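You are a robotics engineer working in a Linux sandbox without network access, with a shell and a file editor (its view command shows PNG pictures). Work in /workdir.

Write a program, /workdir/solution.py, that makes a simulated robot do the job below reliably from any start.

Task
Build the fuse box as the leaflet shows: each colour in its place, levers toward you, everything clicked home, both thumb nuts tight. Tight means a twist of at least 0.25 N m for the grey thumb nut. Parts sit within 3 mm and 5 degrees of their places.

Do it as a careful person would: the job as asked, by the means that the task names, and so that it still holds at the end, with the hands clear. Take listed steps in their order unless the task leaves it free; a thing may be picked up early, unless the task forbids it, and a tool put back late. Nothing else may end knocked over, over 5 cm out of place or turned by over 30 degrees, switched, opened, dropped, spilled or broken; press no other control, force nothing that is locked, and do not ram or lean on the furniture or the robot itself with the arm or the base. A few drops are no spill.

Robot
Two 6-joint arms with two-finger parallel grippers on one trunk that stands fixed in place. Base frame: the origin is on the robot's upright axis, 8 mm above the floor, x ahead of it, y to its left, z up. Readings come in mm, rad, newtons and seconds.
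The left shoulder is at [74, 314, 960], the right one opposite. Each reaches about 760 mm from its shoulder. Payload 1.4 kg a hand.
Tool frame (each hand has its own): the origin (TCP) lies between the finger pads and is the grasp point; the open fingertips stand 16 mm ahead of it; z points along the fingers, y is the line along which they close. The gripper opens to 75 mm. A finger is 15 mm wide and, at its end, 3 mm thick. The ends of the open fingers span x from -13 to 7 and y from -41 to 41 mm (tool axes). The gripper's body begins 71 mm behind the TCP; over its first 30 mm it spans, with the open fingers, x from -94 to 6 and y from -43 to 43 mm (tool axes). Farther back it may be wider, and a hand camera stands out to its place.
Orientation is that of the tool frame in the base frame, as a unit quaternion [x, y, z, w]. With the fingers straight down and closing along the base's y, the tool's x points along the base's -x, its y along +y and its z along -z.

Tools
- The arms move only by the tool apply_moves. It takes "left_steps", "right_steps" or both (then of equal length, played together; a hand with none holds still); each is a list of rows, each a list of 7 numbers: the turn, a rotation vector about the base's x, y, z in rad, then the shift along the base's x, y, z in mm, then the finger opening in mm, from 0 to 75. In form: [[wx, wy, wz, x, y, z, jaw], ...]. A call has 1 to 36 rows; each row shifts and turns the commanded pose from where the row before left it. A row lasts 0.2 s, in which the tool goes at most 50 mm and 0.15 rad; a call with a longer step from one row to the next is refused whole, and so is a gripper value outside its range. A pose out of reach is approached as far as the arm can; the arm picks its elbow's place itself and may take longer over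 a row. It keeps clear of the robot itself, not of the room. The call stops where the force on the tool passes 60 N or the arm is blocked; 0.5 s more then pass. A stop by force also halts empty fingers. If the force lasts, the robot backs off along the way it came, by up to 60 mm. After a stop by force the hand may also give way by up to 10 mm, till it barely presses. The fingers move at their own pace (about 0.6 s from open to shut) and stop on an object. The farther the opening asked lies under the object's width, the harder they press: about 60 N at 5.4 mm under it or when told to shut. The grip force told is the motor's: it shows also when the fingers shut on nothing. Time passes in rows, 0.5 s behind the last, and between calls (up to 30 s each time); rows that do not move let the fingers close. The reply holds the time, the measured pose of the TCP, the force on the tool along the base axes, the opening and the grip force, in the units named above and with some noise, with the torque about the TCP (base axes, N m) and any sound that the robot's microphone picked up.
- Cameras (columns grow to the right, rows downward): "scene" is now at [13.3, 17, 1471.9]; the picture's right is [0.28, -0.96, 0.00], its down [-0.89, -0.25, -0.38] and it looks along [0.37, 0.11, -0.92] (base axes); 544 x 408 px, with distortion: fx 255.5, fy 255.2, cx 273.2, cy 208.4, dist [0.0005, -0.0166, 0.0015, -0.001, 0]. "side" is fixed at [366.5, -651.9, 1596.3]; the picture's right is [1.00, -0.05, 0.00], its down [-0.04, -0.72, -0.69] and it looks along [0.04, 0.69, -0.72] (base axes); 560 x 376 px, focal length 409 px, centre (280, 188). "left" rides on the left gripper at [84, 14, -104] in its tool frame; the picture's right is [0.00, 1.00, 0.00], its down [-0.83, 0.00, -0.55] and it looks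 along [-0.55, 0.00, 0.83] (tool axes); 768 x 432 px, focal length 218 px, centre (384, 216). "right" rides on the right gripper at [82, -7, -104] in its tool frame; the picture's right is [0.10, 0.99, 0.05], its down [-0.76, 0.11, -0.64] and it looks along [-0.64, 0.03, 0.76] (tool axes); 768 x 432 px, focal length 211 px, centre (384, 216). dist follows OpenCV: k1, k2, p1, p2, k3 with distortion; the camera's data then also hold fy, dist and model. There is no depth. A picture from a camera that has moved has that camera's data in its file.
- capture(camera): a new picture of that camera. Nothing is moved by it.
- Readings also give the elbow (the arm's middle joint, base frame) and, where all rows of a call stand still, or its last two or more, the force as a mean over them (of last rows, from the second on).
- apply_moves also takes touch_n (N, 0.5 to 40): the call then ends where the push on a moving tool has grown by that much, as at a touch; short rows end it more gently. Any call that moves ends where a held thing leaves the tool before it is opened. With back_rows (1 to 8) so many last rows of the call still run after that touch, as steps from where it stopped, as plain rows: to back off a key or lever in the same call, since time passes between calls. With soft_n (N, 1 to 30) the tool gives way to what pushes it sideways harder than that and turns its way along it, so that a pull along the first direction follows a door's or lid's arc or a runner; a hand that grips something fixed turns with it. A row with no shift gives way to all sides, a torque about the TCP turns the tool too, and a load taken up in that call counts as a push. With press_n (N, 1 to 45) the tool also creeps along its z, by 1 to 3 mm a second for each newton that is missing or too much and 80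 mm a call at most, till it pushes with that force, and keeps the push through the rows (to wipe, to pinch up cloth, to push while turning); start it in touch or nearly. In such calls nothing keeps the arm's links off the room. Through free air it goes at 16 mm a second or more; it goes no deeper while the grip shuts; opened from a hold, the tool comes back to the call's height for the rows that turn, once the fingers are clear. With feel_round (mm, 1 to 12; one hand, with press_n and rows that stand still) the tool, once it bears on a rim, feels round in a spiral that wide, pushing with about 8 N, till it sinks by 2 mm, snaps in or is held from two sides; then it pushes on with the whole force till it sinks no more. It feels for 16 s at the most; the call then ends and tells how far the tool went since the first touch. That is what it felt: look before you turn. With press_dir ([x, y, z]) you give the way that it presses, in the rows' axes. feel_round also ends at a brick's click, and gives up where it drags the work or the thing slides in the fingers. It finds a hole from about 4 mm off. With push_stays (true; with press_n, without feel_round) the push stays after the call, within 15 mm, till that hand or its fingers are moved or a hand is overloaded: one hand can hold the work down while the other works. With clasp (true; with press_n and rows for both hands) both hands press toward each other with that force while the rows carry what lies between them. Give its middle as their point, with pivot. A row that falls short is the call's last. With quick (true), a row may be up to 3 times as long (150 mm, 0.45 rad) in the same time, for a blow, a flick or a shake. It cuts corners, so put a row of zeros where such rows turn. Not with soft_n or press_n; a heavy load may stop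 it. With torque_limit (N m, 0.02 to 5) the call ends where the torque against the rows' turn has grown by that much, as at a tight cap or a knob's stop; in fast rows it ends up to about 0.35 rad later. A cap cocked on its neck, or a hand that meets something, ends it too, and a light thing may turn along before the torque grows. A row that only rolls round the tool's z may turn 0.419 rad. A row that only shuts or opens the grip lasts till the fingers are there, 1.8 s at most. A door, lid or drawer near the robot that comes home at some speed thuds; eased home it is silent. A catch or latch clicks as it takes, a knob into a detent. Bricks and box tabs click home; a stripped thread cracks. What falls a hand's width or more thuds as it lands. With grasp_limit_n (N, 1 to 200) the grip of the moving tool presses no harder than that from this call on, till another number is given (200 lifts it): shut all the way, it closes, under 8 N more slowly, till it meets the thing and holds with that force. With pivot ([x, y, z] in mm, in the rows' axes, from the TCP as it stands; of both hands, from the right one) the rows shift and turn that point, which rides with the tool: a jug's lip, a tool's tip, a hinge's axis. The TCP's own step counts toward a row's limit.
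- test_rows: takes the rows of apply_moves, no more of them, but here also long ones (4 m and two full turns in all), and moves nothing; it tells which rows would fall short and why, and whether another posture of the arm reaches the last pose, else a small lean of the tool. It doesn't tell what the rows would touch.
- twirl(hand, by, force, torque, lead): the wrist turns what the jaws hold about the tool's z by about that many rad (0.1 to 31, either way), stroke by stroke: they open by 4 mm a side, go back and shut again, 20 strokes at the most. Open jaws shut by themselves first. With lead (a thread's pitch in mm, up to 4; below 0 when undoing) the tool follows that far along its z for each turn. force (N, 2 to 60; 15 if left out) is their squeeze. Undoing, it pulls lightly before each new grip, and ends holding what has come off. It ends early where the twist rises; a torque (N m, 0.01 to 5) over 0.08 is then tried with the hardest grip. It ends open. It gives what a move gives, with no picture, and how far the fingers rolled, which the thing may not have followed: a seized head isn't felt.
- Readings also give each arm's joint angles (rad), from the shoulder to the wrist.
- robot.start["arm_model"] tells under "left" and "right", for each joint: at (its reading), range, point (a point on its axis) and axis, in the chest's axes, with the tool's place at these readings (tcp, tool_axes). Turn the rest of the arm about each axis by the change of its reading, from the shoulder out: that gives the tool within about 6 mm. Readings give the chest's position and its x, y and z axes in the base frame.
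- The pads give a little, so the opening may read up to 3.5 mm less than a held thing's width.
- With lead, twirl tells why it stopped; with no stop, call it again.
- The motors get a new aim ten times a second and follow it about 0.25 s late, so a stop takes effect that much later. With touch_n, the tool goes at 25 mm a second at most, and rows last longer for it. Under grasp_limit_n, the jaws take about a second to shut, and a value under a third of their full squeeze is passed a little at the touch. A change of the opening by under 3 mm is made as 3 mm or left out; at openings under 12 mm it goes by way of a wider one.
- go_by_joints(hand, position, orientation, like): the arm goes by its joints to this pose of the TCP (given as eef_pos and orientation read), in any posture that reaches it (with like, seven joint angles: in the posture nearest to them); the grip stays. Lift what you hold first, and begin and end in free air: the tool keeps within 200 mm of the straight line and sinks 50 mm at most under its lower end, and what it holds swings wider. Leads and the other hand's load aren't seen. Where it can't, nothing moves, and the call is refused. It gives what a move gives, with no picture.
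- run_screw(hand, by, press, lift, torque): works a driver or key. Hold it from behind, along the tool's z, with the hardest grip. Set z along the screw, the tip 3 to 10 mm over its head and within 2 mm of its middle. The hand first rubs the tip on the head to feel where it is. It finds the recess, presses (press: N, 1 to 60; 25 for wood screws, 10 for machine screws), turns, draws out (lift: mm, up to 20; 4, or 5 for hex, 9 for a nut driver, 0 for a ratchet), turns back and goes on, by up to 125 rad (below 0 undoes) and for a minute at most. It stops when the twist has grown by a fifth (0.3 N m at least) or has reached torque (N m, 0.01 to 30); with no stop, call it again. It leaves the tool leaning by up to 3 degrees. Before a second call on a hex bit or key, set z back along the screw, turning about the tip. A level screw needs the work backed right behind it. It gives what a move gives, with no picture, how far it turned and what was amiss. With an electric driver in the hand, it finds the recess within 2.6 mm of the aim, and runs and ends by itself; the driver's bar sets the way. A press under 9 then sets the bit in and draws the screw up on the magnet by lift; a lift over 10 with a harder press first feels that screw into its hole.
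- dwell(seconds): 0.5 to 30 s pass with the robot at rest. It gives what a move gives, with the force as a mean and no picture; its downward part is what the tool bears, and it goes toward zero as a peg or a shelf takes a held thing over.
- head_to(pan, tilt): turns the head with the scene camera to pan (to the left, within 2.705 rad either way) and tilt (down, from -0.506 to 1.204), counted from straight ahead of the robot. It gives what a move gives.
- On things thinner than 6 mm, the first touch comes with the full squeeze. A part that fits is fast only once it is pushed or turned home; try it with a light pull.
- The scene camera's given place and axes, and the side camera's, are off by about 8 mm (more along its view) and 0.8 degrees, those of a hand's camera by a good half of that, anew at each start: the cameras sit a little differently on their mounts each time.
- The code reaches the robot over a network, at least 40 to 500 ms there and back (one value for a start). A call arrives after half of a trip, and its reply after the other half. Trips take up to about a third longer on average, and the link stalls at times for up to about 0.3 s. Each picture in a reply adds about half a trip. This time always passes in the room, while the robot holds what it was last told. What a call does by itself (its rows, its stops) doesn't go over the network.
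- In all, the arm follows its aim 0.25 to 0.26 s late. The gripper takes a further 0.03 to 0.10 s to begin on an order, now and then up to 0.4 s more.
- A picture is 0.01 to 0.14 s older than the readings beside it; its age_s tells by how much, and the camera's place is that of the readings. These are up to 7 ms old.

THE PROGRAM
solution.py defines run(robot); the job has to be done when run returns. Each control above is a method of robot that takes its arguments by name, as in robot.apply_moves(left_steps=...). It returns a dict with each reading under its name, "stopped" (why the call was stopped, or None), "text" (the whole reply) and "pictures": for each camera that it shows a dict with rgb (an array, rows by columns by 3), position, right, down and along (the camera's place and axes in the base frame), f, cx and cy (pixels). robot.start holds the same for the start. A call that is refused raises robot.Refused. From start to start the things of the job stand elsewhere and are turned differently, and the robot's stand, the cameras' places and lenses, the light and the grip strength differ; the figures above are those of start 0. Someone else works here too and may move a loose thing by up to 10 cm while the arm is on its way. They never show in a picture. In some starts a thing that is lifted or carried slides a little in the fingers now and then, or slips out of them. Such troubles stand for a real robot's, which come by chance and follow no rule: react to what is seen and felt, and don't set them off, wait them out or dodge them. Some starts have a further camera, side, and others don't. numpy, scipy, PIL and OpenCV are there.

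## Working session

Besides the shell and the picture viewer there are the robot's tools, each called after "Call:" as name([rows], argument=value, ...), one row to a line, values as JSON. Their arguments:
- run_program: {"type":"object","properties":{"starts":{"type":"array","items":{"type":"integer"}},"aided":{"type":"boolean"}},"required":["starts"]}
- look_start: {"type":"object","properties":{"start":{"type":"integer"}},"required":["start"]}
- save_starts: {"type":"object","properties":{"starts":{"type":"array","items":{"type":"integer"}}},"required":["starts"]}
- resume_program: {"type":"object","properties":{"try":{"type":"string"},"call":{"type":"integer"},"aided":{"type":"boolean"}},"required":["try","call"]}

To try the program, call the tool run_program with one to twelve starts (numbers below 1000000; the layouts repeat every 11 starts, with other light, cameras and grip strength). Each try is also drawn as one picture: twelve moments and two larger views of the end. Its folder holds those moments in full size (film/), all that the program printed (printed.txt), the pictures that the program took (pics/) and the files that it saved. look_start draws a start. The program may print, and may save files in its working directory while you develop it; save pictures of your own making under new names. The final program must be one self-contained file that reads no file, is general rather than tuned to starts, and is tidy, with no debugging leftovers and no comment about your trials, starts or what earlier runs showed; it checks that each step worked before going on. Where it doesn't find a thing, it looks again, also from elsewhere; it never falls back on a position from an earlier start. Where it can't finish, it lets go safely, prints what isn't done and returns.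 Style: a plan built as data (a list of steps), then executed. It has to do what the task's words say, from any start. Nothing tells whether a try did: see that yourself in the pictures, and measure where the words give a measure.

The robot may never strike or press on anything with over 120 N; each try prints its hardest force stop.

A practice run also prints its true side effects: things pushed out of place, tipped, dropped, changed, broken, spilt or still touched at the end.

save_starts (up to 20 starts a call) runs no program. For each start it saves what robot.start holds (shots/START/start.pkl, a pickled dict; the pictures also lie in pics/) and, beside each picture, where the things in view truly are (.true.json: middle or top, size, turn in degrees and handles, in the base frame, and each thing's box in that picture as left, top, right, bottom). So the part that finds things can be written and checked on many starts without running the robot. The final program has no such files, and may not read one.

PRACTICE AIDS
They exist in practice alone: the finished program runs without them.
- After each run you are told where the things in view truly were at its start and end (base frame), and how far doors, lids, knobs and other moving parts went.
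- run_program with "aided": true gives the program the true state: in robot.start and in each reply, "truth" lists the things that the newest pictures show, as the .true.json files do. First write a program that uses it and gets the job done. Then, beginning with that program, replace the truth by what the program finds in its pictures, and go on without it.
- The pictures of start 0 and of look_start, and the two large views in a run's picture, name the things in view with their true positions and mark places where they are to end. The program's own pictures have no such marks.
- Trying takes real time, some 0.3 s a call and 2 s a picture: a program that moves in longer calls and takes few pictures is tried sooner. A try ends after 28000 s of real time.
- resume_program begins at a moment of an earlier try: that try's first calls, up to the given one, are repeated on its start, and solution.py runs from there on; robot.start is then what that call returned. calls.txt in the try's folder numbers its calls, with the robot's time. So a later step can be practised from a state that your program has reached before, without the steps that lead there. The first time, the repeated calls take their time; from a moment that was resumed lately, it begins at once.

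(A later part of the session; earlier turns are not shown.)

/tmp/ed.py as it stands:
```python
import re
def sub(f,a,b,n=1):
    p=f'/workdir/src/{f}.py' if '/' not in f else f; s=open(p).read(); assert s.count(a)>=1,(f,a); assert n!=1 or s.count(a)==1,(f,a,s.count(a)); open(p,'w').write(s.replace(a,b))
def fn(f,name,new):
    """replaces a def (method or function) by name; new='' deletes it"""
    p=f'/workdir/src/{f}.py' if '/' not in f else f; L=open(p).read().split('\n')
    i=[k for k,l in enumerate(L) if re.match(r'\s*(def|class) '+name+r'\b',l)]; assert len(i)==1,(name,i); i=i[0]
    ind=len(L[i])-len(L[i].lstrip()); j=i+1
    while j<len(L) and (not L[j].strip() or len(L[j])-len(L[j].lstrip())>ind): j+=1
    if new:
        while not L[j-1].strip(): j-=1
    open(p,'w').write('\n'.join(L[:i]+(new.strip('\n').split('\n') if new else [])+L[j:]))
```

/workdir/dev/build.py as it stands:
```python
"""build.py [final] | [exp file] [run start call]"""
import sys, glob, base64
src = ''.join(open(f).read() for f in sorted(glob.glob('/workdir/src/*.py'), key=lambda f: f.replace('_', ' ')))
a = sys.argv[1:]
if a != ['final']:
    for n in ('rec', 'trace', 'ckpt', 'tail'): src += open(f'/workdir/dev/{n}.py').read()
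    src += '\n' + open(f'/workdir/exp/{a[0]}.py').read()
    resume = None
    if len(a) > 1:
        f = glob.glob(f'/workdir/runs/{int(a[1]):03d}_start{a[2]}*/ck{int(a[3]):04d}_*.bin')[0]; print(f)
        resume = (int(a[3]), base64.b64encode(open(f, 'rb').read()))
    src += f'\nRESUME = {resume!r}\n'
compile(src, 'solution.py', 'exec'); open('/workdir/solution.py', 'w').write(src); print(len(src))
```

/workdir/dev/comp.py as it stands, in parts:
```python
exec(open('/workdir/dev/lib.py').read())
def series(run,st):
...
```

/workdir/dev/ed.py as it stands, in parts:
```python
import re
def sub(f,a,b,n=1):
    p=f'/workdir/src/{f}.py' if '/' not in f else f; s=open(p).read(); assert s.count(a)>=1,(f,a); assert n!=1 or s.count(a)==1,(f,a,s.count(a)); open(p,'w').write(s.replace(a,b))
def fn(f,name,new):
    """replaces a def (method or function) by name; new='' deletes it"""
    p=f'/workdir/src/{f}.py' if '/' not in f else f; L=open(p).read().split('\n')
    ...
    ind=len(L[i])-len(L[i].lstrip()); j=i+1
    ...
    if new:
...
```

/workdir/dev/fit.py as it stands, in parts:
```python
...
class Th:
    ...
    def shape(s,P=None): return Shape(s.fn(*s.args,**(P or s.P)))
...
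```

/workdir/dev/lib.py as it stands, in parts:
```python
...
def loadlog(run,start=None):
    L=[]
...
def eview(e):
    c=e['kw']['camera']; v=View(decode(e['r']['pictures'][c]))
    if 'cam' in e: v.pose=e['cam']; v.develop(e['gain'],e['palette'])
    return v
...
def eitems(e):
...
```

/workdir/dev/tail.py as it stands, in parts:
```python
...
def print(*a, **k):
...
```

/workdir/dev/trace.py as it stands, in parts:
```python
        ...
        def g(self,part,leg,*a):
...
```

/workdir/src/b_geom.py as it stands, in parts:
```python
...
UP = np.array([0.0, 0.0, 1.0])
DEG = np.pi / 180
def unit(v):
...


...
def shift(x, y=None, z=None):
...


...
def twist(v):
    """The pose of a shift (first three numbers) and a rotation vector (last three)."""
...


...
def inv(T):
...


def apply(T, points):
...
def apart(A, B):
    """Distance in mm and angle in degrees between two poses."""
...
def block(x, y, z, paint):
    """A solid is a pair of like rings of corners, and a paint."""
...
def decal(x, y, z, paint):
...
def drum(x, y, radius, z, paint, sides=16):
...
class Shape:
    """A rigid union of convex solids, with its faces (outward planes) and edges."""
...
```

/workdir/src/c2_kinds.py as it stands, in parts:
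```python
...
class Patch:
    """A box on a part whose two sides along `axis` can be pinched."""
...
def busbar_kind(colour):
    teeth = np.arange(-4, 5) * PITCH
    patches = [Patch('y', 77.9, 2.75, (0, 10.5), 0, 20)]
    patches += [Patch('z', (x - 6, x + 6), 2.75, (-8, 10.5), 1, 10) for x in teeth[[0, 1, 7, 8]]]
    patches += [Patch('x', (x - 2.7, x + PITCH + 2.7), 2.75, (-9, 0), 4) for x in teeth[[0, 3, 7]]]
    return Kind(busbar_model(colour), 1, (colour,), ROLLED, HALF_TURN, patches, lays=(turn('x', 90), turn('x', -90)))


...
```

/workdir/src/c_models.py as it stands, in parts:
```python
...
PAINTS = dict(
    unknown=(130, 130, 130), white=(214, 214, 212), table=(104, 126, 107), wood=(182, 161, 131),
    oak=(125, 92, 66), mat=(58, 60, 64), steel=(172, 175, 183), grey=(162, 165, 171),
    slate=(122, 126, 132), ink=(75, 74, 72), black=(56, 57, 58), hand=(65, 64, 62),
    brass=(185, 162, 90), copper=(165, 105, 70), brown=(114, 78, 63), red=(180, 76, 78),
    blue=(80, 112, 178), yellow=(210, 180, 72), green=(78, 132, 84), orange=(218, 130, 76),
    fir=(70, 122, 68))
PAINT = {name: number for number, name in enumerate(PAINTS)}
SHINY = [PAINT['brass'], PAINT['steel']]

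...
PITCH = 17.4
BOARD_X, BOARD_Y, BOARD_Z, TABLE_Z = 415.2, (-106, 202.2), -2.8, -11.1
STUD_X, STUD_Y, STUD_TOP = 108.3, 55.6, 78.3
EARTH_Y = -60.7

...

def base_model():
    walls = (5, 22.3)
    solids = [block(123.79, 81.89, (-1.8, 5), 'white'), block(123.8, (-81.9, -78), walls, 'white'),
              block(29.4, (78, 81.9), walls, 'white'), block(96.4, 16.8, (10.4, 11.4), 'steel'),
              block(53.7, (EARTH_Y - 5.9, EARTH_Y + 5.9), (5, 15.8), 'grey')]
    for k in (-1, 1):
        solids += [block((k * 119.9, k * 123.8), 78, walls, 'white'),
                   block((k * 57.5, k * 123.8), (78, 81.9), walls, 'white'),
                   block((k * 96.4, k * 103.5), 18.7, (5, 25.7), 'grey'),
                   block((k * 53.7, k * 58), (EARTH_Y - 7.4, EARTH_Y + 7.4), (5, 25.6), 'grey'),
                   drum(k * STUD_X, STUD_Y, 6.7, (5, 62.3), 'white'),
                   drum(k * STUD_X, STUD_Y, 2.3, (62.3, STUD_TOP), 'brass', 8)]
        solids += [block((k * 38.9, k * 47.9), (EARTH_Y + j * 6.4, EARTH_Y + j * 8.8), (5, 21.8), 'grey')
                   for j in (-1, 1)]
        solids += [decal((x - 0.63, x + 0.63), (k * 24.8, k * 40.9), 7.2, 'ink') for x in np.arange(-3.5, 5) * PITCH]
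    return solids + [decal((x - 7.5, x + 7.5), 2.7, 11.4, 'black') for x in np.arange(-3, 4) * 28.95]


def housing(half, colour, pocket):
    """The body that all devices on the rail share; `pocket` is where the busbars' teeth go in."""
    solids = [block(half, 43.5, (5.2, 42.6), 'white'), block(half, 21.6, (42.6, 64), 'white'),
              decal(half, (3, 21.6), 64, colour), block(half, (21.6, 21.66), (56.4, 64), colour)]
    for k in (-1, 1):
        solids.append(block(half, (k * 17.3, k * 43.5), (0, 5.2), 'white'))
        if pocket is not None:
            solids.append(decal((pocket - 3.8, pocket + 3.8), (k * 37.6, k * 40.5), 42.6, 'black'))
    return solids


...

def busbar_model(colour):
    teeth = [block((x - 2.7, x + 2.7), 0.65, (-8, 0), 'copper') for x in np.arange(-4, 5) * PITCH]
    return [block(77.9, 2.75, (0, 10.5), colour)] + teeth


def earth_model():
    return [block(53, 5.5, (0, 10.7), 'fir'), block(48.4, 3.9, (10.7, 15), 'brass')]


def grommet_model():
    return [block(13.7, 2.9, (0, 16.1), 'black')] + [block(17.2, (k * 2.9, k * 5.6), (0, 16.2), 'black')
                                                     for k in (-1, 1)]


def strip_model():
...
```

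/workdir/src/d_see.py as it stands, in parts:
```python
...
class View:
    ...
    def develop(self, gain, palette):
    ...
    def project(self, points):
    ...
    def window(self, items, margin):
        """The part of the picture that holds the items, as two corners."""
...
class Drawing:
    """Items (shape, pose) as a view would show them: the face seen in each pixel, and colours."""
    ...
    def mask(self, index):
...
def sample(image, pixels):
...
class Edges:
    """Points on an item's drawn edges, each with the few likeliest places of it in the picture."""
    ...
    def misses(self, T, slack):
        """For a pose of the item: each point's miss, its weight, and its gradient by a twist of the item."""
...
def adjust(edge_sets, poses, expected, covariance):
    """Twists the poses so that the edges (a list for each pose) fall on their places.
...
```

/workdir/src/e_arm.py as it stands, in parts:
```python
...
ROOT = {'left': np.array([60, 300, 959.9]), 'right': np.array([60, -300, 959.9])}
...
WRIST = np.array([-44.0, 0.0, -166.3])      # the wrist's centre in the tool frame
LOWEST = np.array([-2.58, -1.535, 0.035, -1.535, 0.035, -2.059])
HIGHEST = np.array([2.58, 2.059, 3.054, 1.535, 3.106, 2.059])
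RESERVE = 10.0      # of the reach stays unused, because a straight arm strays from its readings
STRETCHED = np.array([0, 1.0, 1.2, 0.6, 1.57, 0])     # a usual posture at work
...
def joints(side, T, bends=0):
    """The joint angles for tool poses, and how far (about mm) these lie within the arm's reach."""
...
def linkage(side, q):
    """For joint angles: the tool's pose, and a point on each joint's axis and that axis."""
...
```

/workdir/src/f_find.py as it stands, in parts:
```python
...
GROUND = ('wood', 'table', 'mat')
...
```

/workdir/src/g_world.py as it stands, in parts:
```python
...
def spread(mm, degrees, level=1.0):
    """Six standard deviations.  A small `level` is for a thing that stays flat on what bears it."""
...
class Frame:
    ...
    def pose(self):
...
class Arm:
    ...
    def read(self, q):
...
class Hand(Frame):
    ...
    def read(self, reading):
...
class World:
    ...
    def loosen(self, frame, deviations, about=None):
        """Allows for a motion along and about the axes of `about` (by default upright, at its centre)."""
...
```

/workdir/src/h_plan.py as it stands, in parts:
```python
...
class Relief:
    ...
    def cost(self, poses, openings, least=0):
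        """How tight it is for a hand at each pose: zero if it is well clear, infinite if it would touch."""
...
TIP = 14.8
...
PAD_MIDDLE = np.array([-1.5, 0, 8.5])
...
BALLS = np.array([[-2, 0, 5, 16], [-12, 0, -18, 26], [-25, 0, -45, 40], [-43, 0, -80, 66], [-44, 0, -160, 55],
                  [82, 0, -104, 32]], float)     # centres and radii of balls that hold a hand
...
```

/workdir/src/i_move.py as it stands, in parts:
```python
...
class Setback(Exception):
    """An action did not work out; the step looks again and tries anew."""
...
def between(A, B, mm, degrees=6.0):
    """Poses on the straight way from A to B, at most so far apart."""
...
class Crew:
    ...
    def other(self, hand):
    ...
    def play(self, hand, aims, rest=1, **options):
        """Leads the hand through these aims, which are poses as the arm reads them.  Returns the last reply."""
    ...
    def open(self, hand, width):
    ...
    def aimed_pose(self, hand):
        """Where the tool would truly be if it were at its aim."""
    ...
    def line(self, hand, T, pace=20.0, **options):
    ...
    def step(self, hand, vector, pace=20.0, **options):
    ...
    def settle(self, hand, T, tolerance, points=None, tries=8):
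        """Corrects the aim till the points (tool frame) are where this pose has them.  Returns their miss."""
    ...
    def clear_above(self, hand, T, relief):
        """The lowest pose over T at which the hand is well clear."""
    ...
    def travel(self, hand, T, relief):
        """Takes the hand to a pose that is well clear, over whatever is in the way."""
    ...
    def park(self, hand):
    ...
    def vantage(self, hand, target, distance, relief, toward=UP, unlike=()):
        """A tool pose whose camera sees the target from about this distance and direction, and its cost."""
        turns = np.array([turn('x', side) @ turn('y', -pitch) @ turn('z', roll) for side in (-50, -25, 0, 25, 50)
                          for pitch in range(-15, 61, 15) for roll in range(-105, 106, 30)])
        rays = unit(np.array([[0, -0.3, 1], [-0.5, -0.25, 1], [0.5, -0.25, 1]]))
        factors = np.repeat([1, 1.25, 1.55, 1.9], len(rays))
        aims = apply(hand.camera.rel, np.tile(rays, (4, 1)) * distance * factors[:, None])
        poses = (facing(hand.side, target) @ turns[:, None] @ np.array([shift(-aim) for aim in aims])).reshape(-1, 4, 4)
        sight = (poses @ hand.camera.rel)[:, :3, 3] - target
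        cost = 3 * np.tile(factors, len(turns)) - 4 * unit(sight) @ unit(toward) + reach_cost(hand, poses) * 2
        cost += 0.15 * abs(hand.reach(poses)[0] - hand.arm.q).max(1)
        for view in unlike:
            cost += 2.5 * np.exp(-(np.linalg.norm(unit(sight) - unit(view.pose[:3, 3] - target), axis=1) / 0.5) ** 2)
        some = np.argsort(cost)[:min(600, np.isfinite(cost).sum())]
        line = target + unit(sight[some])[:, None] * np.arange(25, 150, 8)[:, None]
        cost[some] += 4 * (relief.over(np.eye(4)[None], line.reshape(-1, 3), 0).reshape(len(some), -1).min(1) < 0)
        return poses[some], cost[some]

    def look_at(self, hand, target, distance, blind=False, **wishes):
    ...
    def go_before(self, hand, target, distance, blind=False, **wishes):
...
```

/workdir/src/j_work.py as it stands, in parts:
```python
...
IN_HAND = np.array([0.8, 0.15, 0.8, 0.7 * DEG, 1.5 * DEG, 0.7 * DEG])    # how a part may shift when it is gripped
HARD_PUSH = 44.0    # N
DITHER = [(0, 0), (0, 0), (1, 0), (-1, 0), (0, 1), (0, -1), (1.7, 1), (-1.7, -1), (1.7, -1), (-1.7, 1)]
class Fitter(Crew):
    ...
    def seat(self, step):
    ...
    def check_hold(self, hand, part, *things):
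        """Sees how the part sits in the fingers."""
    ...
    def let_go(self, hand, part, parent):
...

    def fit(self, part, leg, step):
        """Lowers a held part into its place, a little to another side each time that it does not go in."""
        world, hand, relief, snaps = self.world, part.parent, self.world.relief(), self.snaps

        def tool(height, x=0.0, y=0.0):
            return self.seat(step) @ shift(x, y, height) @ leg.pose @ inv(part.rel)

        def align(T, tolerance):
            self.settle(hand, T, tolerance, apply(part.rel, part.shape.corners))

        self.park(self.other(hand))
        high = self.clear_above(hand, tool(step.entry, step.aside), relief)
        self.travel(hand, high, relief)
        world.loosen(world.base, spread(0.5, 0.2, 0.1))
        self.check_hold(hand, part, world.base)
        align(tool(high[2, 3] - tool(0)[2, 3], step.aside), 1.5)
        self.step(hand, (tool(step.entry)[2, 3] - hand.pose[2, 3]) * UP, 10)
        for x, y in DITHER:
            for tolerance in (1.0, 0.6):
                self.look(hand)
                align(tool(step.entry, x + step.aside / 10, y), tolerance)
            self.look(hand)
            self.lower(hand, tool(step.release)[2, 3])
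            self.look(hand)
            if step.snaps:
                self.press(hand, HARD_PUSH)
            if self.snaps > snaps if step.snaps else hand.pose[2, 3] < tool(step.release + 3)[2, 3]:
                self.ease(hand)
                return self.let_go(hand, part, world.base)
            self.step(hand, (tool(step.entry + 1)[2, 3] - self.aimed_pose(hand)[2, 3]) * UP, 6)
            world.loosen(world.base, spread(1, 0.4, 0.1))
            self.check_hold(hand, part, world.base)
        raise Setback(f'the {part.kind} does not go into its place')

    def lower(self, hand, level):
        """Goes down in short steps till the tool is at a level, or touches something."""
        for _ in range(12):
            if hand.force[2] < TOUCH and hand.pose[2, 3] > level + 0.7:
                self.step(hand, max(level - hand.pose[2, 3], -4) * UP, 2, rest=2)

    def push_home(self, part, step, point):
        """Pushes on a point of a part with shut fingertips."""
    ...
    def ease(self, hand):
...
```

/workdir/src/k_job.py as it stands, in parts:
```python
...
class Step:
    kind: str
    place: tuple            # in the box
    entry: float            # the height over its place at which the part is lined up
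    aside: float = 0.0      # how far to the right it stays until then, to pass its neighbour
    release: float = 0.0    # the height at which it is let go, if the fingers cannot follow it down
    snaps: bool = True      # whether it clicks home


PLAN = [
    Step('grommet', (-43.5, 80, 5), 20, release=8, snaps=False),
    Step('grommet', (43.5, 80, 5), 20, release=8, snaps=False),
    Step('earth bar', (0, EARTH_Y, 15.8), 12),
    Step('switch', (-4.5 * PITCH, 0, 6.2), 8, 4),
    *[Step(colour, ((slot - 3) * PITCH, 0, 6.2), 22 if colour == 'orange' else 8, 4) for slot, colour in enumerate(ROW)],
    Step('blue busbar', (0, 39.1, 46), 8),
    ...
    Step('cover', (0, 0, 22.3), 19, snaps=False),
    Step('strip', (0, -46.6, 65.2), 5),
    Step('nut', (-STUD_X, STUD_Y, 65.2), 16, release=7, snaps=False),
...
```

View /workdir/v/a.png

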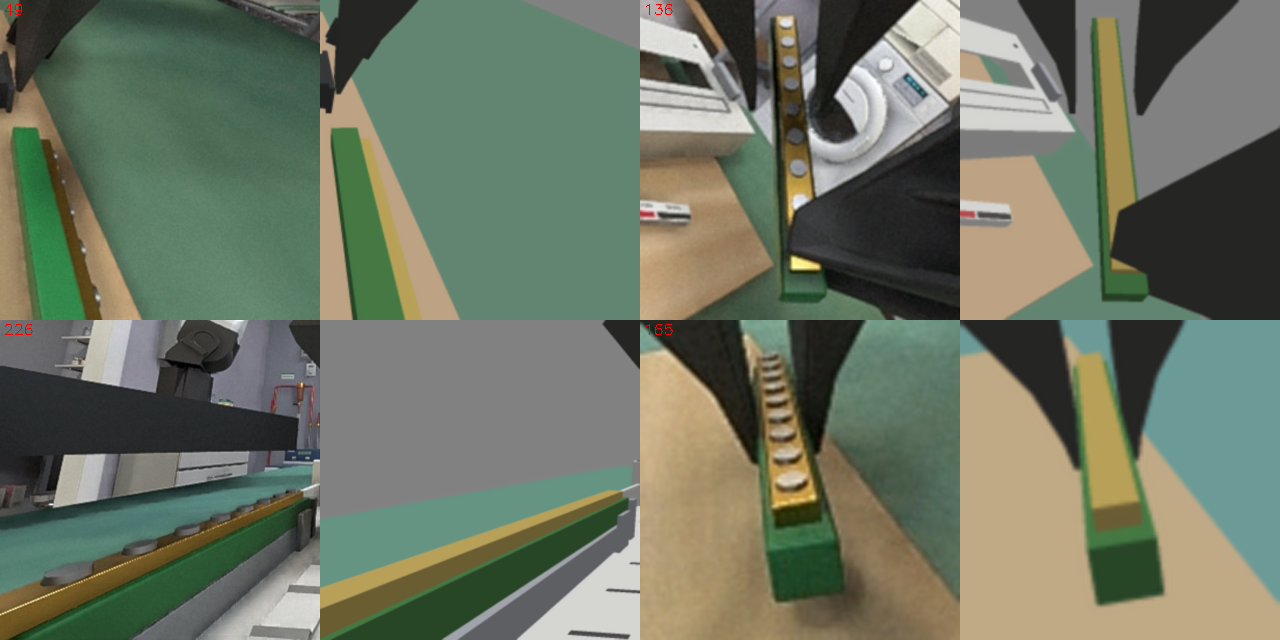

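```bash
cd /workdir && cat > dev/tune.py <<'EOF'
import re
def alllogs(runs):
    return [(d,loadlog(int(d.split('/')[-1][:3]),int(d.split('start')[-1]))) for r in runs for d in sorted(glob.glob(f'/workdir/runs/{r:03d}_start*'))]
def sightings(logs,kinds,dmax=230,sup=.15,most=90,cond=None):
    out=[]
    for d,L in logs:
        last={}
        for e in L:
            for i,(k,T,n,u,h) in enumerate(e.get('things',())):
                if k in kinds and n>25 and u>sup and np.linalg.norm(T[:3,3]-e['cam'][:3,3])<dmax and (cond is None or cond(e,T,h)):
                    M=inv(T)@e['cam']
                    if all(apart(M,N)[0]>25 for N in last.setdefault(i,[])): last[i].append(M); out.append((e,i))
    return [out[i] for i in np.random.default_rng(0).permutation(len(out))[:most]]
def tune(S,funcs,expr,lits,its=3,prior=.6,pm=.6,pd=.5):
    src=open('/workdir/src/c_models.py').read(); g=dict(globals()); lits=lits.split()
    for f in funcs.split():
        t=re.search(r'def '+f+r'\(.*?(?=\n\n\n|\Z)',src,re.S).group(0)
        for j,l in enumerate(lits): t=re.sub(r'(?<![\w.])'+re.escape(l)+r'(?![\w.])',f'P_{j}',t)
        exec(t,g)
    P0=np.array([float(eval(l)) for l in lits]); P=P0.copy()
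    def sh(P,k,s):
        g.update({f'P_{j}':p for j,p in enumerate(P)},k=k); return Shape(eval(expr,g),s)
    V=[(eview(e),eitems(e),i,e['things'][i][0],e['scale']) for e,i in S]; X=[np.zeros(6) for _ in V]
    D={k:np.array([sh(P0+.1*u,k,1).corners-sh(P0,k,1).corners for u in np.eye(len(P))])*10 for k in {v[3] for v in V}}
    for it in range(its):
        H=np.eye(len(P))/prior**2; b=-H@(P-P0); sup=[]
        for m,(v,items,i,k,s) in enumerate(V):
            T0=items[i][1]; shape=sh(P,k,s); T=T0@twist(X[m]); E=Edges(Drawing(v,[(shape,T)]+items[:i]+items[i+1:],v.window([(shape,T)],8)),0,3)
            if len(E.points)<15: continue
            C=np.diag(spread(pm,pd)**2); X[m],_,u=adjust([[E]],[T0],np.zeros(6),C); sup.append(u[0])
            miss,w,J=E.misses(T0@twist(X[m]),.8); Q=np.einsum('pnc,nc->np',(D[k][:,E.ends[:,0]]*(1-E.share)+D[k][:,E.ends[:,1]]*E.share)*s,J[:,:3]); w=w/1.2**2
            A=np.linalg.inv(J.T@(J*w[:,None])+np.linalg.inv(C)); B=Q.T@(J*w[:,None])
            H+=Q.T@(Q*w[:,None])-B@A@B.T; b+=Q.T@(w*miss)-B@A@(J.T@(w*miss)-np.linalg.solve(C,X[m]))
        P=P+np.linalg.solve(H,b); print('support',np.mean(sup).round(3),len(sup),end='; ')
    print(); print('  '.join(f'{l}->{p:.2f}({d:.2f})' for l,p,d in zip(lits,P,np.sqrt(np.diag(np.linalg.inv(H))))))
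def paints(S):
    out={}
    for e,i in S:
        v=eview(e); items=eitems(e); lo,hi=v.window([items[i]],4); d=Drawing(v,items,(lo,hi),fine=1); m=d.mask(i); rgb=v.rgb[lo[1]:hi[1],lo[0]:hi[0]]
        for f in np.unique(d.face[m]):
            a=cv2.erode((d.face==f).astype(np.uint8),np.ones((3,3)))>0; r=d.rise[f]
            if a.sum()>3 and (r>.85 or abs(r)<.25): out.setdefault((list(PAINTS)[d.paint[f]],'up' if r>.5 else 'side'),[]).append(np.median(rgb[a],axis=0))
    for k in sorted(out): print(k,len(out[k]),np.median(out[k],axis=0).round().astype(int).tolist(),np.percentile(np.mean(out[k],1),[15,85]).round().tolist(),'model',(np.array(PAINTS[k[0]])*(1 if k[1]=='up' else .58)).round().astype(int).tolist())
EOF
echo "exec(open('/workdir/dev/tune.py').read())" >> dev/lib.py
python3 - <<'EOF'
p='/workdir/dev/lib.py'; s=open(p).read()
s=s.replace("v.develop(e['gain'],e['palette'])","v.develop(e['gain'],np.array([e['palette'][i] if n in GROUND else c for i,(n,c) in enumerate(PAINTS.items())],np.float32))")
open(p,'w').write(s)
exec(open('/workdir/dev/ed.py').read())
fn('c_models','earth_model','''
def earth_model():
    screws = [drum(x, 0, 2.6, (15, 16), 'grey', 8) for x in np.arange(-3.5, 4) * 12.3]
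    return [block(53, 5.5, (0, 10.7), 'fir'), block(48.4, 3.9, (10.7, 15), 'brass')] + screws
''')
EOF
time ./q "
G=alllogs([11,13])
for k in ('earth bar','grommet','nut','blue busbar','brown busbar','strip','cover','switch','base'):
    S=sightings(G,[k],most=50); print('==',k,len(S)); paints(S)
"
```

```text
== earth bar 37
('brass', 'side') 28 [66, 63, 18] [26.0, 66.0] model [107, 94, 52]
('brass', 'up') 32 [113, 100, 61] [64.0, 205.0] model [185, 162, 90]
('fir', 'side') 39 [40, 61, 36] [35.0, 66.0] model [41, 71, 39]
('fir', 'up') 32 [58, 121, 70] [55.0, 114.0] model [70, 122, 68]
('grey', 'side') 33 [87, 74, 38] [55.0, 87.0] model [94, 96, 99]
('grey', 'up') 132 [153, 140, 100] [62.0, 246.0] model [162, 165, 171]
== grommet 50
('black', 'side') 106 [29, 29, 26] [12.0, 45.0] model [32, 33, 34]
('black', 'up') 120 [62, 62, 62] [38.0, 94.0] model [56, 57, 58]
== nut 13
('black', 'up') 1 [20, 20, 20] [20.0, 20.0] model [56, 57, 58]
('slate', 'side') 86 [62, 57, 52] [34.0, 77.0] model [71, 73, 77]
('slate', 'up') 13 [119, 125, 133] [84.0, 153.0] model [122, 126, 132]
== blue busbar 8
('blue', 'side') 9 [40, 51, 74] [31.0, 59.0] model [46, 65, 103]
('blue', 'up') 7 [67, 121, 204] [102.0, 150.0] model [80, 112, 178]
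('copper', 'side') 25 [97, 49, 28] [45.0, 62.0] model [96, 61, 41]
('copper', 'up') 14 [103, 61, 41] [53.0, 84.0] model [165, 105, 70]
== brown busbar 17
('brown', 'side') 19 [66, 42, 29] [34.0, 59.0] model [66, 45, 37]
('brown', 'up') 14 [132, 96, 83] [91.0, 114.0] model [114, 78, 63]
('copper', 'side') 31 [94, 50, 26] [45.0, 68.0] model [96, 61, 41]
('copper', 'up') 30 [182, 114, 78] [99.0, 170.0] model [165, 105, 70]
== strip 22
('blue', 'up') 54 [64, 98, 175] [76.0, 135.0] model [80, 112, 178]
('green', 'up') 19 [82, 139, 92] [85.0, 119.0] model [78, 132, 84]
('ink', 'up') 16 [64, 64, 63] [55.0, 86.0] model [75, 74, 72]
('orange', 'up') 19 [219, 134, 80] [130.0, 162.0] model [218, 130, 76]
('red', 'up') 30 [188, 72, 70] [75.0, 137.0] model [180, 76, 78]
('white', 'side') 26 [106, 97, 77] [70.0, 110.0] model [124, 124, 123]
('white', 'up') 22 [209, 209, 207] [187.0, 229.0] model [214, 214, 212]
('yellow', 'up') 38 [223, 192, 68] [129.0, 186.0] model [210, 180, 72]
== cover 18
('grey', 'side') 47 [105, 106, 102] [92.0, 143.0] model [94, 96, 99]
('grey', 'up') 28 [177, 182, 187] [156.0, 204.0] model [162, 165, 171]
('ink', 'up') 9 [95, 92, 79] [59.0, 106.0] model [75, 74, 72]
('white', 'side') 83 [115, 104, 93] [38.0, 163.0] model [124, 124, 123]
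('white', 'up') 100 [191, 192, 188] [130.0, 248.0] model [214, 214, 212]
== switch 17
('black', 'side') 15 [68, 62, 55] [22.0, 76.0] model [32, 33, 34]
('black', 'up') 27 [42, 42, 44] [22.0, 59.0] model [56, 57, 58]
('white', 'side') 45 [123, 119, 101] [66.0, 137.0] model [124, 124, 123]
('white', 'up') 41 [224, 224, 224] [190.0, 277.0] model [214, 214, 212]
('yellow', 'side') 5 [94, 77, 48] [60.0, 83.0] model [122, 104, 42]
('yellow', 'up') 6 [179, 154, 57] [113.0, 132.0] model [210, 180, 72]
== base 47
('black', 'up') 165 [55, 55, 55] [39.0, 76.0] model [56, 57, 58]
('brass', 'side') 42 [111, 90, 43] [47.0, 120.0] model [107, 94, 52]
('brass', 'up') 16 [234, 199, 117] [147.0, 257.0] model [185, 162, 90]
('grey', 'side') 187 [84, 86, 88] [59.0, 106.0] model [94, 96, 99]
('grey', 'up') 123 [158, 160, 162] [100.0, 186.0] model [162, 165, 171]
('ink', 'up') 40 [124, 128, 130] [98.0, 144.0] model [75, 74, 72]
('steel', 'side') 2 [160, 161, 161] [152.0, 169.0] model [100, 102, 106]
('steel', 'up') 38 [131, 129, 127] [92.0, 181.0] model [172, 175, 183]
('white', 'side') 313 [124, 121, 115] [88.0, 149.0] model [124, 124, 123]
('white', 'up') 189 [215, 216, 215] [166.0, 244.0] model [214, 214, 212]
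real	0m5.717s
user	0m5.424s
sys	0m0.256s
```

```bash
cd /workdir && cat >> dev/tune.py <<'EOF'
def rectify(S,x,y,z,step=.125,axis=2,n=8):
    """views laid onto a plane of the thing; axis 2: (x,y) at z; axis 1: (x,z) at y=z"""
    X,Y=np.meshgrid(np.arange(*x,step),np.arange(y[1],y[0],-step)); P=np.dstack({2:[X,Y,0*X+z],1:[X,0*X+z,Y],0:[0*X+z,X,Y]}[axis]); out=[]
    def q(s):
        c=apply(inv(s[0]['things'][s[1]][1]),s[0]['cam'][:3,3])-P.mean((0,1)); return -c[axis]*np.sign(z)/np.linalg.norm(c)**2.2
    for e,i in sorted(S,key=q)[:n]:
        v=eview(e); im=sample(v.rgb,v.project(apply(e['things'][i][1],P*e['scale']))).clip(0,255).astype(np.uint8)
        for t in range(int(np.ceil(x[0]/10))*10,int(x[1]),10):
            u=int((t-x[0])/step); cv2.line(im,(u,0),(u,6),(255,0,0)); len(out) or cv2.putText(im,str(t),(u-8,18),0,.4,(255,0,0))
        out.append(im)
    return out
EOF
./q "
G=alllogs([11,13]); S=sightings(G,['earth bar']); sheet(rectify(S,(-60,60),(-5,5),16,n=7),1,'a')"
```

```text
(no output)
```

View /workdir/v/a.png

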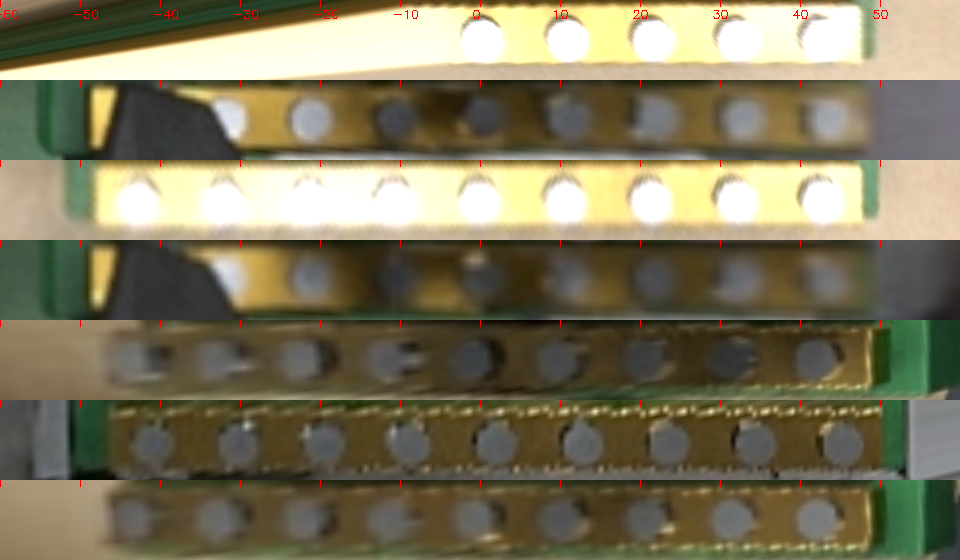

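```bash
cd /workdir && python3 - <<'EOF'
exec(open('/workdir/dev/ed.py').read())
fn('c_models','earth_model','''
def earth_model():
    screws = [drum(x, 0, 2.5, (15, 16), 'zinc', 8) for x in np.arange(-4, 5) * 10.75]
    return [block(53, 5.5, (0, 10.7), 'fir'), block(48.4, 3.9, (10.7, 15), 'bronze')] + screws
''')
sub('c_models',"fir=(70, 122, 68))","fir=(66, 124, 70), bronze=(140, 110, 48), zinc=(118, 118, 120))")
sub('c_models',"SHINY = [PAINT['brass'], PAINT['steel']]","SHINY = [PAINT[name] for name in ('brass', 'steel', 'bronze', 'zinc')]")
EOF
time ./q "
G=alllogs([11,13])
tune(sightings(G,['earth bar']),'earth_model','earth_model()','2.5 15 16 10.75 53 5.5 10.7 48.4 3.9')
tune(sightings(G,['grommet']),'grommet_model','grommet_model()','13.7 2.9 16.1 17.2 5.6 16.2')
tune(sightings(G,['nut'],300),'nut_model','nut_model()','13 6.3 8 2.6')
tune(sightings(G,['blue busbar','brown busbar'],260),'busbar_model','busbar_model(k.split()[0])','2.7 0.65 8 77.9 2.75 10.5 PITCH')
tune(sightings(G,['red','blue','yellow'],170),'housing breaker_model','breaker_model(k,dict(blue=69.6,red=70.6,yellow=68.6)[k])','8.35 43.5 42.6 56.4 17.3 5.2 3.8 37.6 40.5 6.3 16.3 5.4 15 9 3')
tune(sightings(G,['base'],220),'base_model','base_model()','22.3 123.8 81.9 78 29.4 96.4 16.8 53.7 5.9 15.8 119.9 57.5 103.5 18.7 25.7 58 7.4 25.6 6.7 62.3 2.3 STUD_X STUD_Y STUD_TOP EARTH_Y 38.9 47.9 6.4 8.8 21.8 7.2 PITCH 28.95',its=2)
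"
```

```text
support 0.252 37; support 0.267 37; support 0.269 37; 
2.5->2.60(0.03)  15->14.87(0.06)  16->16.44(0.07)  10.75->10.65(0.02)  53->53.06(0.09)  5.5->5.57(0.04)  10.7->10.73(0.07)  48.4->48.31(0.11)  3.9->3.92(0.04)
support 0.459 56; support 0.479 56; support 0.485 56; 
13.7->13.68(0.08)  2.9->2.59(0.04)  16.1->16.39(0.09)  17.2->17.08(0.05)  5.6->5.59(0.03)  16.2->16.06(0.07)Traceback (most recent call last):
  File "/workdir/dev/q.py", line 1, in <module>
    exec(open('/workdir/dev/lib.py').read()); exec(sys.argv[1])
                                              ~~~~^^^^^^^^^^^^^
  File "<string>", line 5, in <module>
  File "<string>", line 24, in tune
  File "<string>", line 22, in sh
  File "<string>", line 1, in <module>
  File "<string>", line 3, in nut_model
  File "/workdir/src/b_geom.py", line 95, in drum
    ring = np.c_[x + radius * np.cos(a), y + radius * np.sin(a), np.zeros(sides)]
                                                                 ~~~~~~~~^^^^^^^
TypeError: expected a sequence of integers or a single integer, got 'np.float64(8.0)'

real	0m4.225s
user	0m3.973s
sys	0m0.248s
```

```bash
cd /workdir && sed -i "s/        exec(t,g)/        t=re.sub(r\"', P_(\\\\d+)\\\\)\",lambda m:\"', \"+lits[int(m.group(1))]+')',t); exec(t,g)/" dev/tune.py && ./q "
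G=alllogs([11,13])
tune(sightings(G,['nut'],300),'nut_model','nut_model()','13 6.3 8 2.6')
tune(sightings(G,['blue busbar','brown busbar'],260),'busbar_model','busbar_model(k.split()[0])','2.7 0.65 8 77.9 2.75 10.5 PITCH')
tune(sightings(G,['red','blue','yellow'],170),'housing breaker_model','breaker_model(k,dict(blue=69.6,red=70.6,yellow=68.6)[k])','8.35 43.5 42.6 56.4 17.3 5.2 3.8 37.6 40.5 6.3 16.3 5.4 15 9 3')
tune(sightings(G,['base'],220),'base_model','base_model()','22.3 123.8 81.9 78 29.4 96.4 16.8 53.7 5.9 15.8 119.9 57.5 103.5 18.7 25.7 58 7.4 25.6 6.7 62.3 2.3 STUD_X STUD_Y STUD_TOP EARTH_Y 38.9 47.9 6.4 8.8 21.8 7.2 PITCH 28.95',its=2)
S=sightings(G,['grommet'],160,most=8); crops([(e,'grommet') for e,i in S],size=200,cols=6,margin=6)
"
```

```text
support 0.405 30; support 0.415 30; support 0.414 30; 
13->13.04(0.05)  6.3->5.93(0.12)  8->7.92(0.10)  2.6->2.87(0.11)
support 0.481 44; support 0.49 44; support 0.511 44; 
2.7->2.81(0.04)  0.65->0.68(0.05)  8->7.52(0.09)  77.9->77.81(0.10)  2.75->2.72(0.03)  10.5->11.04(0.05)  PITCH->17.35(0.02)
support 0.335 13; support 0.342 13; support 0.353 13; 
8.35->8.32(0.05)  43.5->43.65(0.11)  42.6->42.52(0.11)  56.4->55.94(0.37)  17.3->17.67(0.33)  5.2->5.42(0.23)  3.8->3.87(0.07)  37.6->37.74(0.11)  40.5->40.88(0.12)  6.3->6.34(0.12)  16.3->16.55(0.16)  5.4->5.55(0.12)  15->15.24(0.15)  9->8.90(0.13)  3->2.92(0.15)
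support 0.441 43; support 0.452 43; 
22.3->22.11(0.03)  123.8->123.99(0.04)  81.9->82.33(0.03)  78->78.63(0.04)  29.4->29.38(0.12)  96.4->96.66(0.05)  16.8->16.63(0.03)  53.7->53.97(0.06)  5.9->5.80(0.04)  15.8->16.22(0.05)  119.9->120.38(0.04)  57.5->57.88(0.12)  103.5->104.05(0.05)  18.7->18.84(0.05)  25.7->25.87(0.05)  58->58.44(0.05)  7.4->7.59(0.05)  25.6->25.81(0.07)  6.7->6.77(0.03)  62.3->62.57(0.08)  2.3->2.50(0.04)  STUD_X->108.60(0.05)  STUD_Y->56.04(0.05)  STUD_TOP->78.63(0.12)  EARTH_Y->-61.17(0.04)  38.9->38.85(0.09)  47.9->48.20(0.07)  6.4->6.52(0.07)  8.8->9.15(0.04)  21.8->22.02(0.06)  7.2->7.05(0.04)  PITCH->17.47(0.01)  28.95->29.04(0.02)
```

View /workdir/v/a.png

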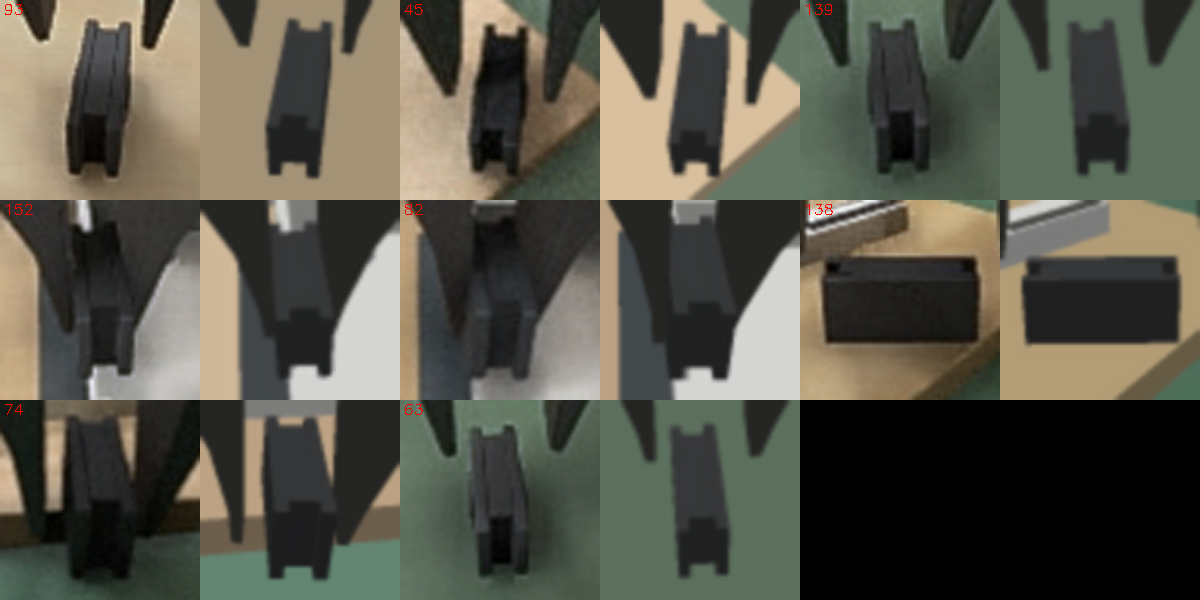

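```bash
cd /workdir && ./q "
G=alllogs([11,13])
for d,L in G:
    sz={}
    for e in L:
        for t in e['r'].get('truth',[]): sz[t['name']]=t['size']
    s=[e['scale'] for e in L if 'scale' in e][-1]; print(d[-10:],round(s,4),{k[:9]:(np.array(v)/s).round(1).tolist() for k,v in sz.items() if any(w in k for w in ('cover','blue','earth','resid','night'))})
    tune(sightings([(d,L)],['base'],260),'base_model','base_model()','STUD_X PITCH 28.95 EARTH_Y',its=2)
"
```

```text
011_start4 0.9839 {'blue comb': [156.5, 6.1, 19.3], 'fuse box ': [247.0, 164.6, 57.9], 'green ear': [106.7, 11.2, 15.2], 'residual ': [34.6, 87.4, 71.1], 'night rat': [17.3, 87.4, 67.1]}
support 0.421 18; support 0.44 18; 
STUD_X->108.35(0.06)  PITCH->17.40(0.02)  28.95->28.97(0.03)  EARTH_Y->-60.95(0.04)
011_start9 0.9715 {'blue comb': [156.5, 6.2, 19.6], 'fuse box ': [247.0, 164.7, 58.7], 'green ear': [106.0, 11.3, 15.4], 'residual ': [34.0, 87.5, 72.1], 'night rat': [16.5, 87.5, 66.9]}
support 0.452 16; support 0.466 16; 
STUD_X->108.41(0.07)  PITCH->17.40(0.02)  28.95->28.96(0.04)  EARTH_Y->-61.13(0.05)
013_start2 1.0199 {'blue comb': [156.9, 5.9, 19.6], 'fuse box ': [248.1, 164.7, 58.8], 'green ear': [106.9, 11.8, 14.7], 'residual ': [34.3, 87.3, 71.6], 'night rat': [16.7, 87.3, 66.7]}
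support 0.475 11; support 0.486 11; 
STUD_X->108.31(0.12)  PITCH->17.44(0.02)  28.95->28.97(0.05)  EARTH_Y->-60.77(0.05)
013_start6 1.0331 {'blue comb': [155.8, 5.8, 19.4], 'fuse box ': [246.8, 163.6, 58.1], 'green ear': [105.5, 11.6, 14.5], 'residual ': [33.9, 87.1, 71.6], 'night rat': [16.5, 87.1, 66.8]}
support 0.426 11; support 0.438 11; 
STUD_X->108.18(0.08)  PITCH->17.42(0.01)  28.95->28.94(0.03)  EARTH_Y->-60.75(0.07)
013_start8 1.0162 {'blue comb': [156.5, 5.9, 19.7], 'fuse box ': [247.0, 164.3, 58.1], 'green ear': [106.3, 11.8, 14.8], 'residual ': [34.4, 86.6, 71.8], 'night rat': [16.7, 86.6, 66.9]}
support 0.533 3; support 0.538 3; 
STUD_X->108.08(0.11)  PITCH->17.33(0.02)  28.95->28.93(0.06)  EARTH_Y->-61.32(0.08)
```

```bash
cd /workdir && cat > /tmp/e.py <<'EOF'
exec(open('/workdir/dev/ed.py').read())
fn('c_models','earth_model','''
def earth_model():
    screws = [drum(x, 0, 2.6, (14.8, 16.3), 'zinc', 8) for x in np.arange(-4, 5) * 10.65]
    return [block(53.1, 5.6, (0, 10.7), 'fir'), block(48.3, 3.9, (10.7, 14.8), 'bronze')] + screws
''')
fn('c_models','grommet_model','''
def grommet_model():
    flanges = [block(17.1, (k * 2.6, k * 5.6), (0, 16.2), 'black') for k in (-1, 1)]
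    return [block(13.6, 2.6, (0, 16.1), 'black')] + flanges
''')
fn('c_models','busbar_model','''
def busbar_model(colour):
    teeth = [block((x - 2.8, x + 2.8), 0.7, (-7.7, 0), 'copper') for x in np.arange(-4, 5) * PITCH]
    return [block(78.1, 2.8, (0, 11), colour)] + teeth
''')
fn('c_models','base_model','''
def base_model():
    walls = (5, 22.1)
    solids = [block(123.59, 82.09, (-1.8, 5), 'white'), block(123.6, (-82.1, -78.4), walls, 'white'),
              block(29.3, (78.4, 82.1), walls, 'white'), block(96.4, 16.6, (10.4, 11.4), 'steel'),
              block(53.8, (EARTH_Y - 5.8, EARTH_Y + 5.8), (5, 16.1), 'grey')]
    for k in (-1, 1):
        solids += [block((k * 120, k * 123.6), 78.4, walls, 'white'),
                   block((k * 57.7, k * 123.6), (78.4, 82.1), walls, 'white'),
                   block((k * 96.4, k * 103.7), 18.8, (5, 25.7), 'grey'),
                   block((k * 53.8, k * 58.3), (EARTH_Y - 7.5, EARTH_Y + 7.5), (5, 25.7), 'grey'),
                   drum(k * STUD_X, STUD_Y, 6.7, (5, 62.3), 'white'),
                   drum(k * STUD_X, STUD_Y, 2.5, (62.3, STUD_TOP), 'brass', 8)]
        solids += [block((k * 38.8, k * 48), (EARTH_Y + j * 6.5, EARTH_Y + j * 9.1), (5, 21.9), 'grey')
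                   for j in (-1, 1)]
        solids += [decal((x - 0.63, x + 0.63), (k * 24.8, k * 40.9), 7.1, 'ink') for x in np.arange(-3.5, 5) * PITCH]
    return solids + [decal((x - 7.5, x + 7.5), 2.7, 11.4, 'black') for x in np.arange(-3, 4) * 28.95]
''')
sub('c_models',"108.3, 55.6, 78.3","108.3, 55.85, 78.3"); sub('c_models',"EARTH_Y = -60.7","EARTH_Y = -61.0")
sub('c_models',"(k * 37.6, k * 40.5)","(k * 37.6, k * 40.7)")
sub('c2_kinds',"[Patch('y', 77.9, 2.75, (0, 10.5), 0, 20)]","[Patch('y', 78.1, 2.8, (0, 11), 0, 20)]")
sub('c2_kinds',"2.75, (-8, 10.5), 1, 10)","2.8, (-7.7, 11), 1, 10)")
sub('k_job',"80, 5), 20","80.25, 5), 20",2)
sub('e_arm',"RESERVE =","GIVE = np.array([0.17, 0.16, 0.15, 2.5, 4.5, 4.5]) * DEG      # how far each motor yields to 1 N m\nRESERVE =")
open('/workdir/src/e_arm.py','a').write('''

def leverage(side, q, point):
    """The torque on each joint (N m) for 1 N along each axis, at a point of the tool."""
    T, points, axes = linkage(side, q)
    return np.cross(axes, apply(T, point) - points) / 1000


def braced(side, aim, force, point):
    """The aim with which the arm stays where it is under a force at a point of the tool."""
    q = joints(side, shift(-0.3 * force * UP) @ aim)[0]
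    return linkage(side, np.clip(q - GIVE * (leverage(side, q, point) @ force), LOWEST + 0.01, HIGHEST - 0.01))[0]
''')
fn('j_work','press','''
    def press(self, hand, force, point):
        """Pushes straight down ever harder, till something snaps home or the force is reached, and eases off."""
        snaps, start, load = self.snaps, hand.aim, np.zeros(3)
        out = unit((apply(hand.pose, WRIST) - ROOT[hand.side]) * [1, 1, 0])
        for _ in range(16):
            if self.snaps > snaps or hand.force[2] > force - 1.5:
                break
            aside = hand.force * [1, 1, 0] - 0.75 * out * (out @ hand.force)    # friction shows most along the arm
            load += min(4.5, force - hand.force[2]) * UP - 0.6 * aside
            self.play(hand, between(hand.aim, braced(hand.side, start, load, point), 5, 2.5), rest=2)
        self.play(hand, between(hand.aim, start, 8, 4), rest=2)
        return self.snaps > snaps
''')
fn('j_work','fit','''
    def fit(self, part, leg, step):
        """Lowers a held part into its place, a little to another side each time that it does not go in."""
        world, hand, relief, snaps = self.world, part.parent, self.world.relief(), self.snaps

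        def tool(height, x=0.0, y=0.0):
            return self.seat(step) @ shift(x, y, height) @ leg.pose @ inv(part.rel)

        def align(T, tolerance):
            self.settle(hand, T, tolerance, apply(part.rel, part.shape.corners))

        def look(*things):
            for eye in eyes:
                self.look(eye, *things)

        def height():
            corners = apply(part.rel, part.shape.corners)
            return (apply(hand.pose, corners) - apply(tool(0), corners))[:, 2].max()

        self.park(self.other(hand))
        high = self.clear_above(hand, tool(step.entry, step.aside), relief)
        self.travel(hand, high, relief)
        world.loosen(world.base, spread(0.5, 0.2, 0.1))
        self.check_hold(hand, part, world.base)
        align(tool(high[2, 3] - tool(0)[2, 3], step.aside), 1.5)
        self.step(hand, (tool(step.entry + 2)[2, 3] - hand.pose[2, 3]) * UP, 10)
        eyes = self.watch(hand, part) + [hand]
        for x, y in DITHER:
            for tolerance in (1.0, 0.6):
                look()
                align(tool(step.entry, x + step.aside / 10, y), tolerance)
            self.lower(hand, tool(step.release)[2, 3])
            world.loosen(part, IN_HAND, hand.pose @ shift(PAD_MIDDLE))
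            look()
            if height() < step.release + 4:
                wrist = abs(leverage(hand.side, hand.arm.q, PAD_MIDDLE)[3:, 2]).max()
                if not step.snaps or self.snaps > snaps or self.press(hand, min(HARD_PUSH, 4 / wrist), PAD_MIDDLE) or 'busbar' not in part.kind:
                    break
            self.step(hand, (tool(step.entry + 1)[2, 3] - self.aimed_pose(hand)[2, 3]) * UP, 6)
            world.loosen(world.base, spread(1, 0.4, 0.1))
            self.check_hold(hand, part, world.base)
        else:
            raise Setback(f'the {part.kind} does not go into its place')
        self.ease(hand)
        self.let_go(hand, part, world.base)
        self.park(self.other(hand))
        if step.snaps and self.snaps == snaps:
            print('no snap in hand')
            self.push_home(part, step, step.push)
            if self.snaps == snaps:
                raise Setback(f'the {part.kind} does not click home')

    def watch(self, hand, part):
        """Brings the other hand's camera to see a held part from the side.  Lists that hand if it gets there."""
        watcher, top = self.other(hand), apply(part.pose, part.shape.high * UP)
        side = unit(np.cross(UP, hand.camera.pose[:3, 3] - hand.pose[:3, 3]))
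        try:
            self.go_before(watcher, top, 190, toward=side * np.sign(side @ (ROOT[watcher.side] - top)) + UP)
        except Setback:
            return []
        return [watcher]
''')
sub('j_work',"        self.press(hand, HARD_PUSH)\n        self.step(hand, 25","        self.lower(hand, hand.pose[2, 3] - 8)\n        self.press(hand, HARD_PUSH, [0, 0, TIP])\n        self.step(hand, 25")
sub('j_work',"HARD_PUSH = 44.0","HARD_PUSH = 48.0")
sub('k_job',"    snaps: bool = True      # whether it clicks home\n","""    push: tuple = None      # if it clicks home: the point on it where fingertips can push it there

    @property
    def snaps(self):
        return self.push is not None
""")
s=open('/workdir/src/k_job.py').read().replace(", snaps=False","")
s=s.replace("15.8), 12)","15.8), 12, push=(0, 0, 16))").replace("6.2), 8, 4)","6.2), 8, 4, push=(0, 3, 64))").replace("else 8, 4) for","else 8, 4, push=(0, 3, 64))\n      for").replace("46), 8)","46), 8, push=(0, 0, 11))").replace("65.2), 5)","65.2), 5, push=(0, 0, 9.8))")
open('/workdir/src/k_job.py','w').write(s)
sub('i_move',"""        return poses[some], cost[some]
""","""        for centre, radius in zip(apply(self.other(hand).pose, BALLS[2:, :3]), BALLS[2:, 3]):
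            cost[some] += 2 * (np.linalg.norm(line - centre, axis=2).min(1) < 0.8 * radius)
        return poses[some], cost[some]
""")
EOF
python3 /tmp/e.py; python3 dev/build.py all
```

```text
112507
```

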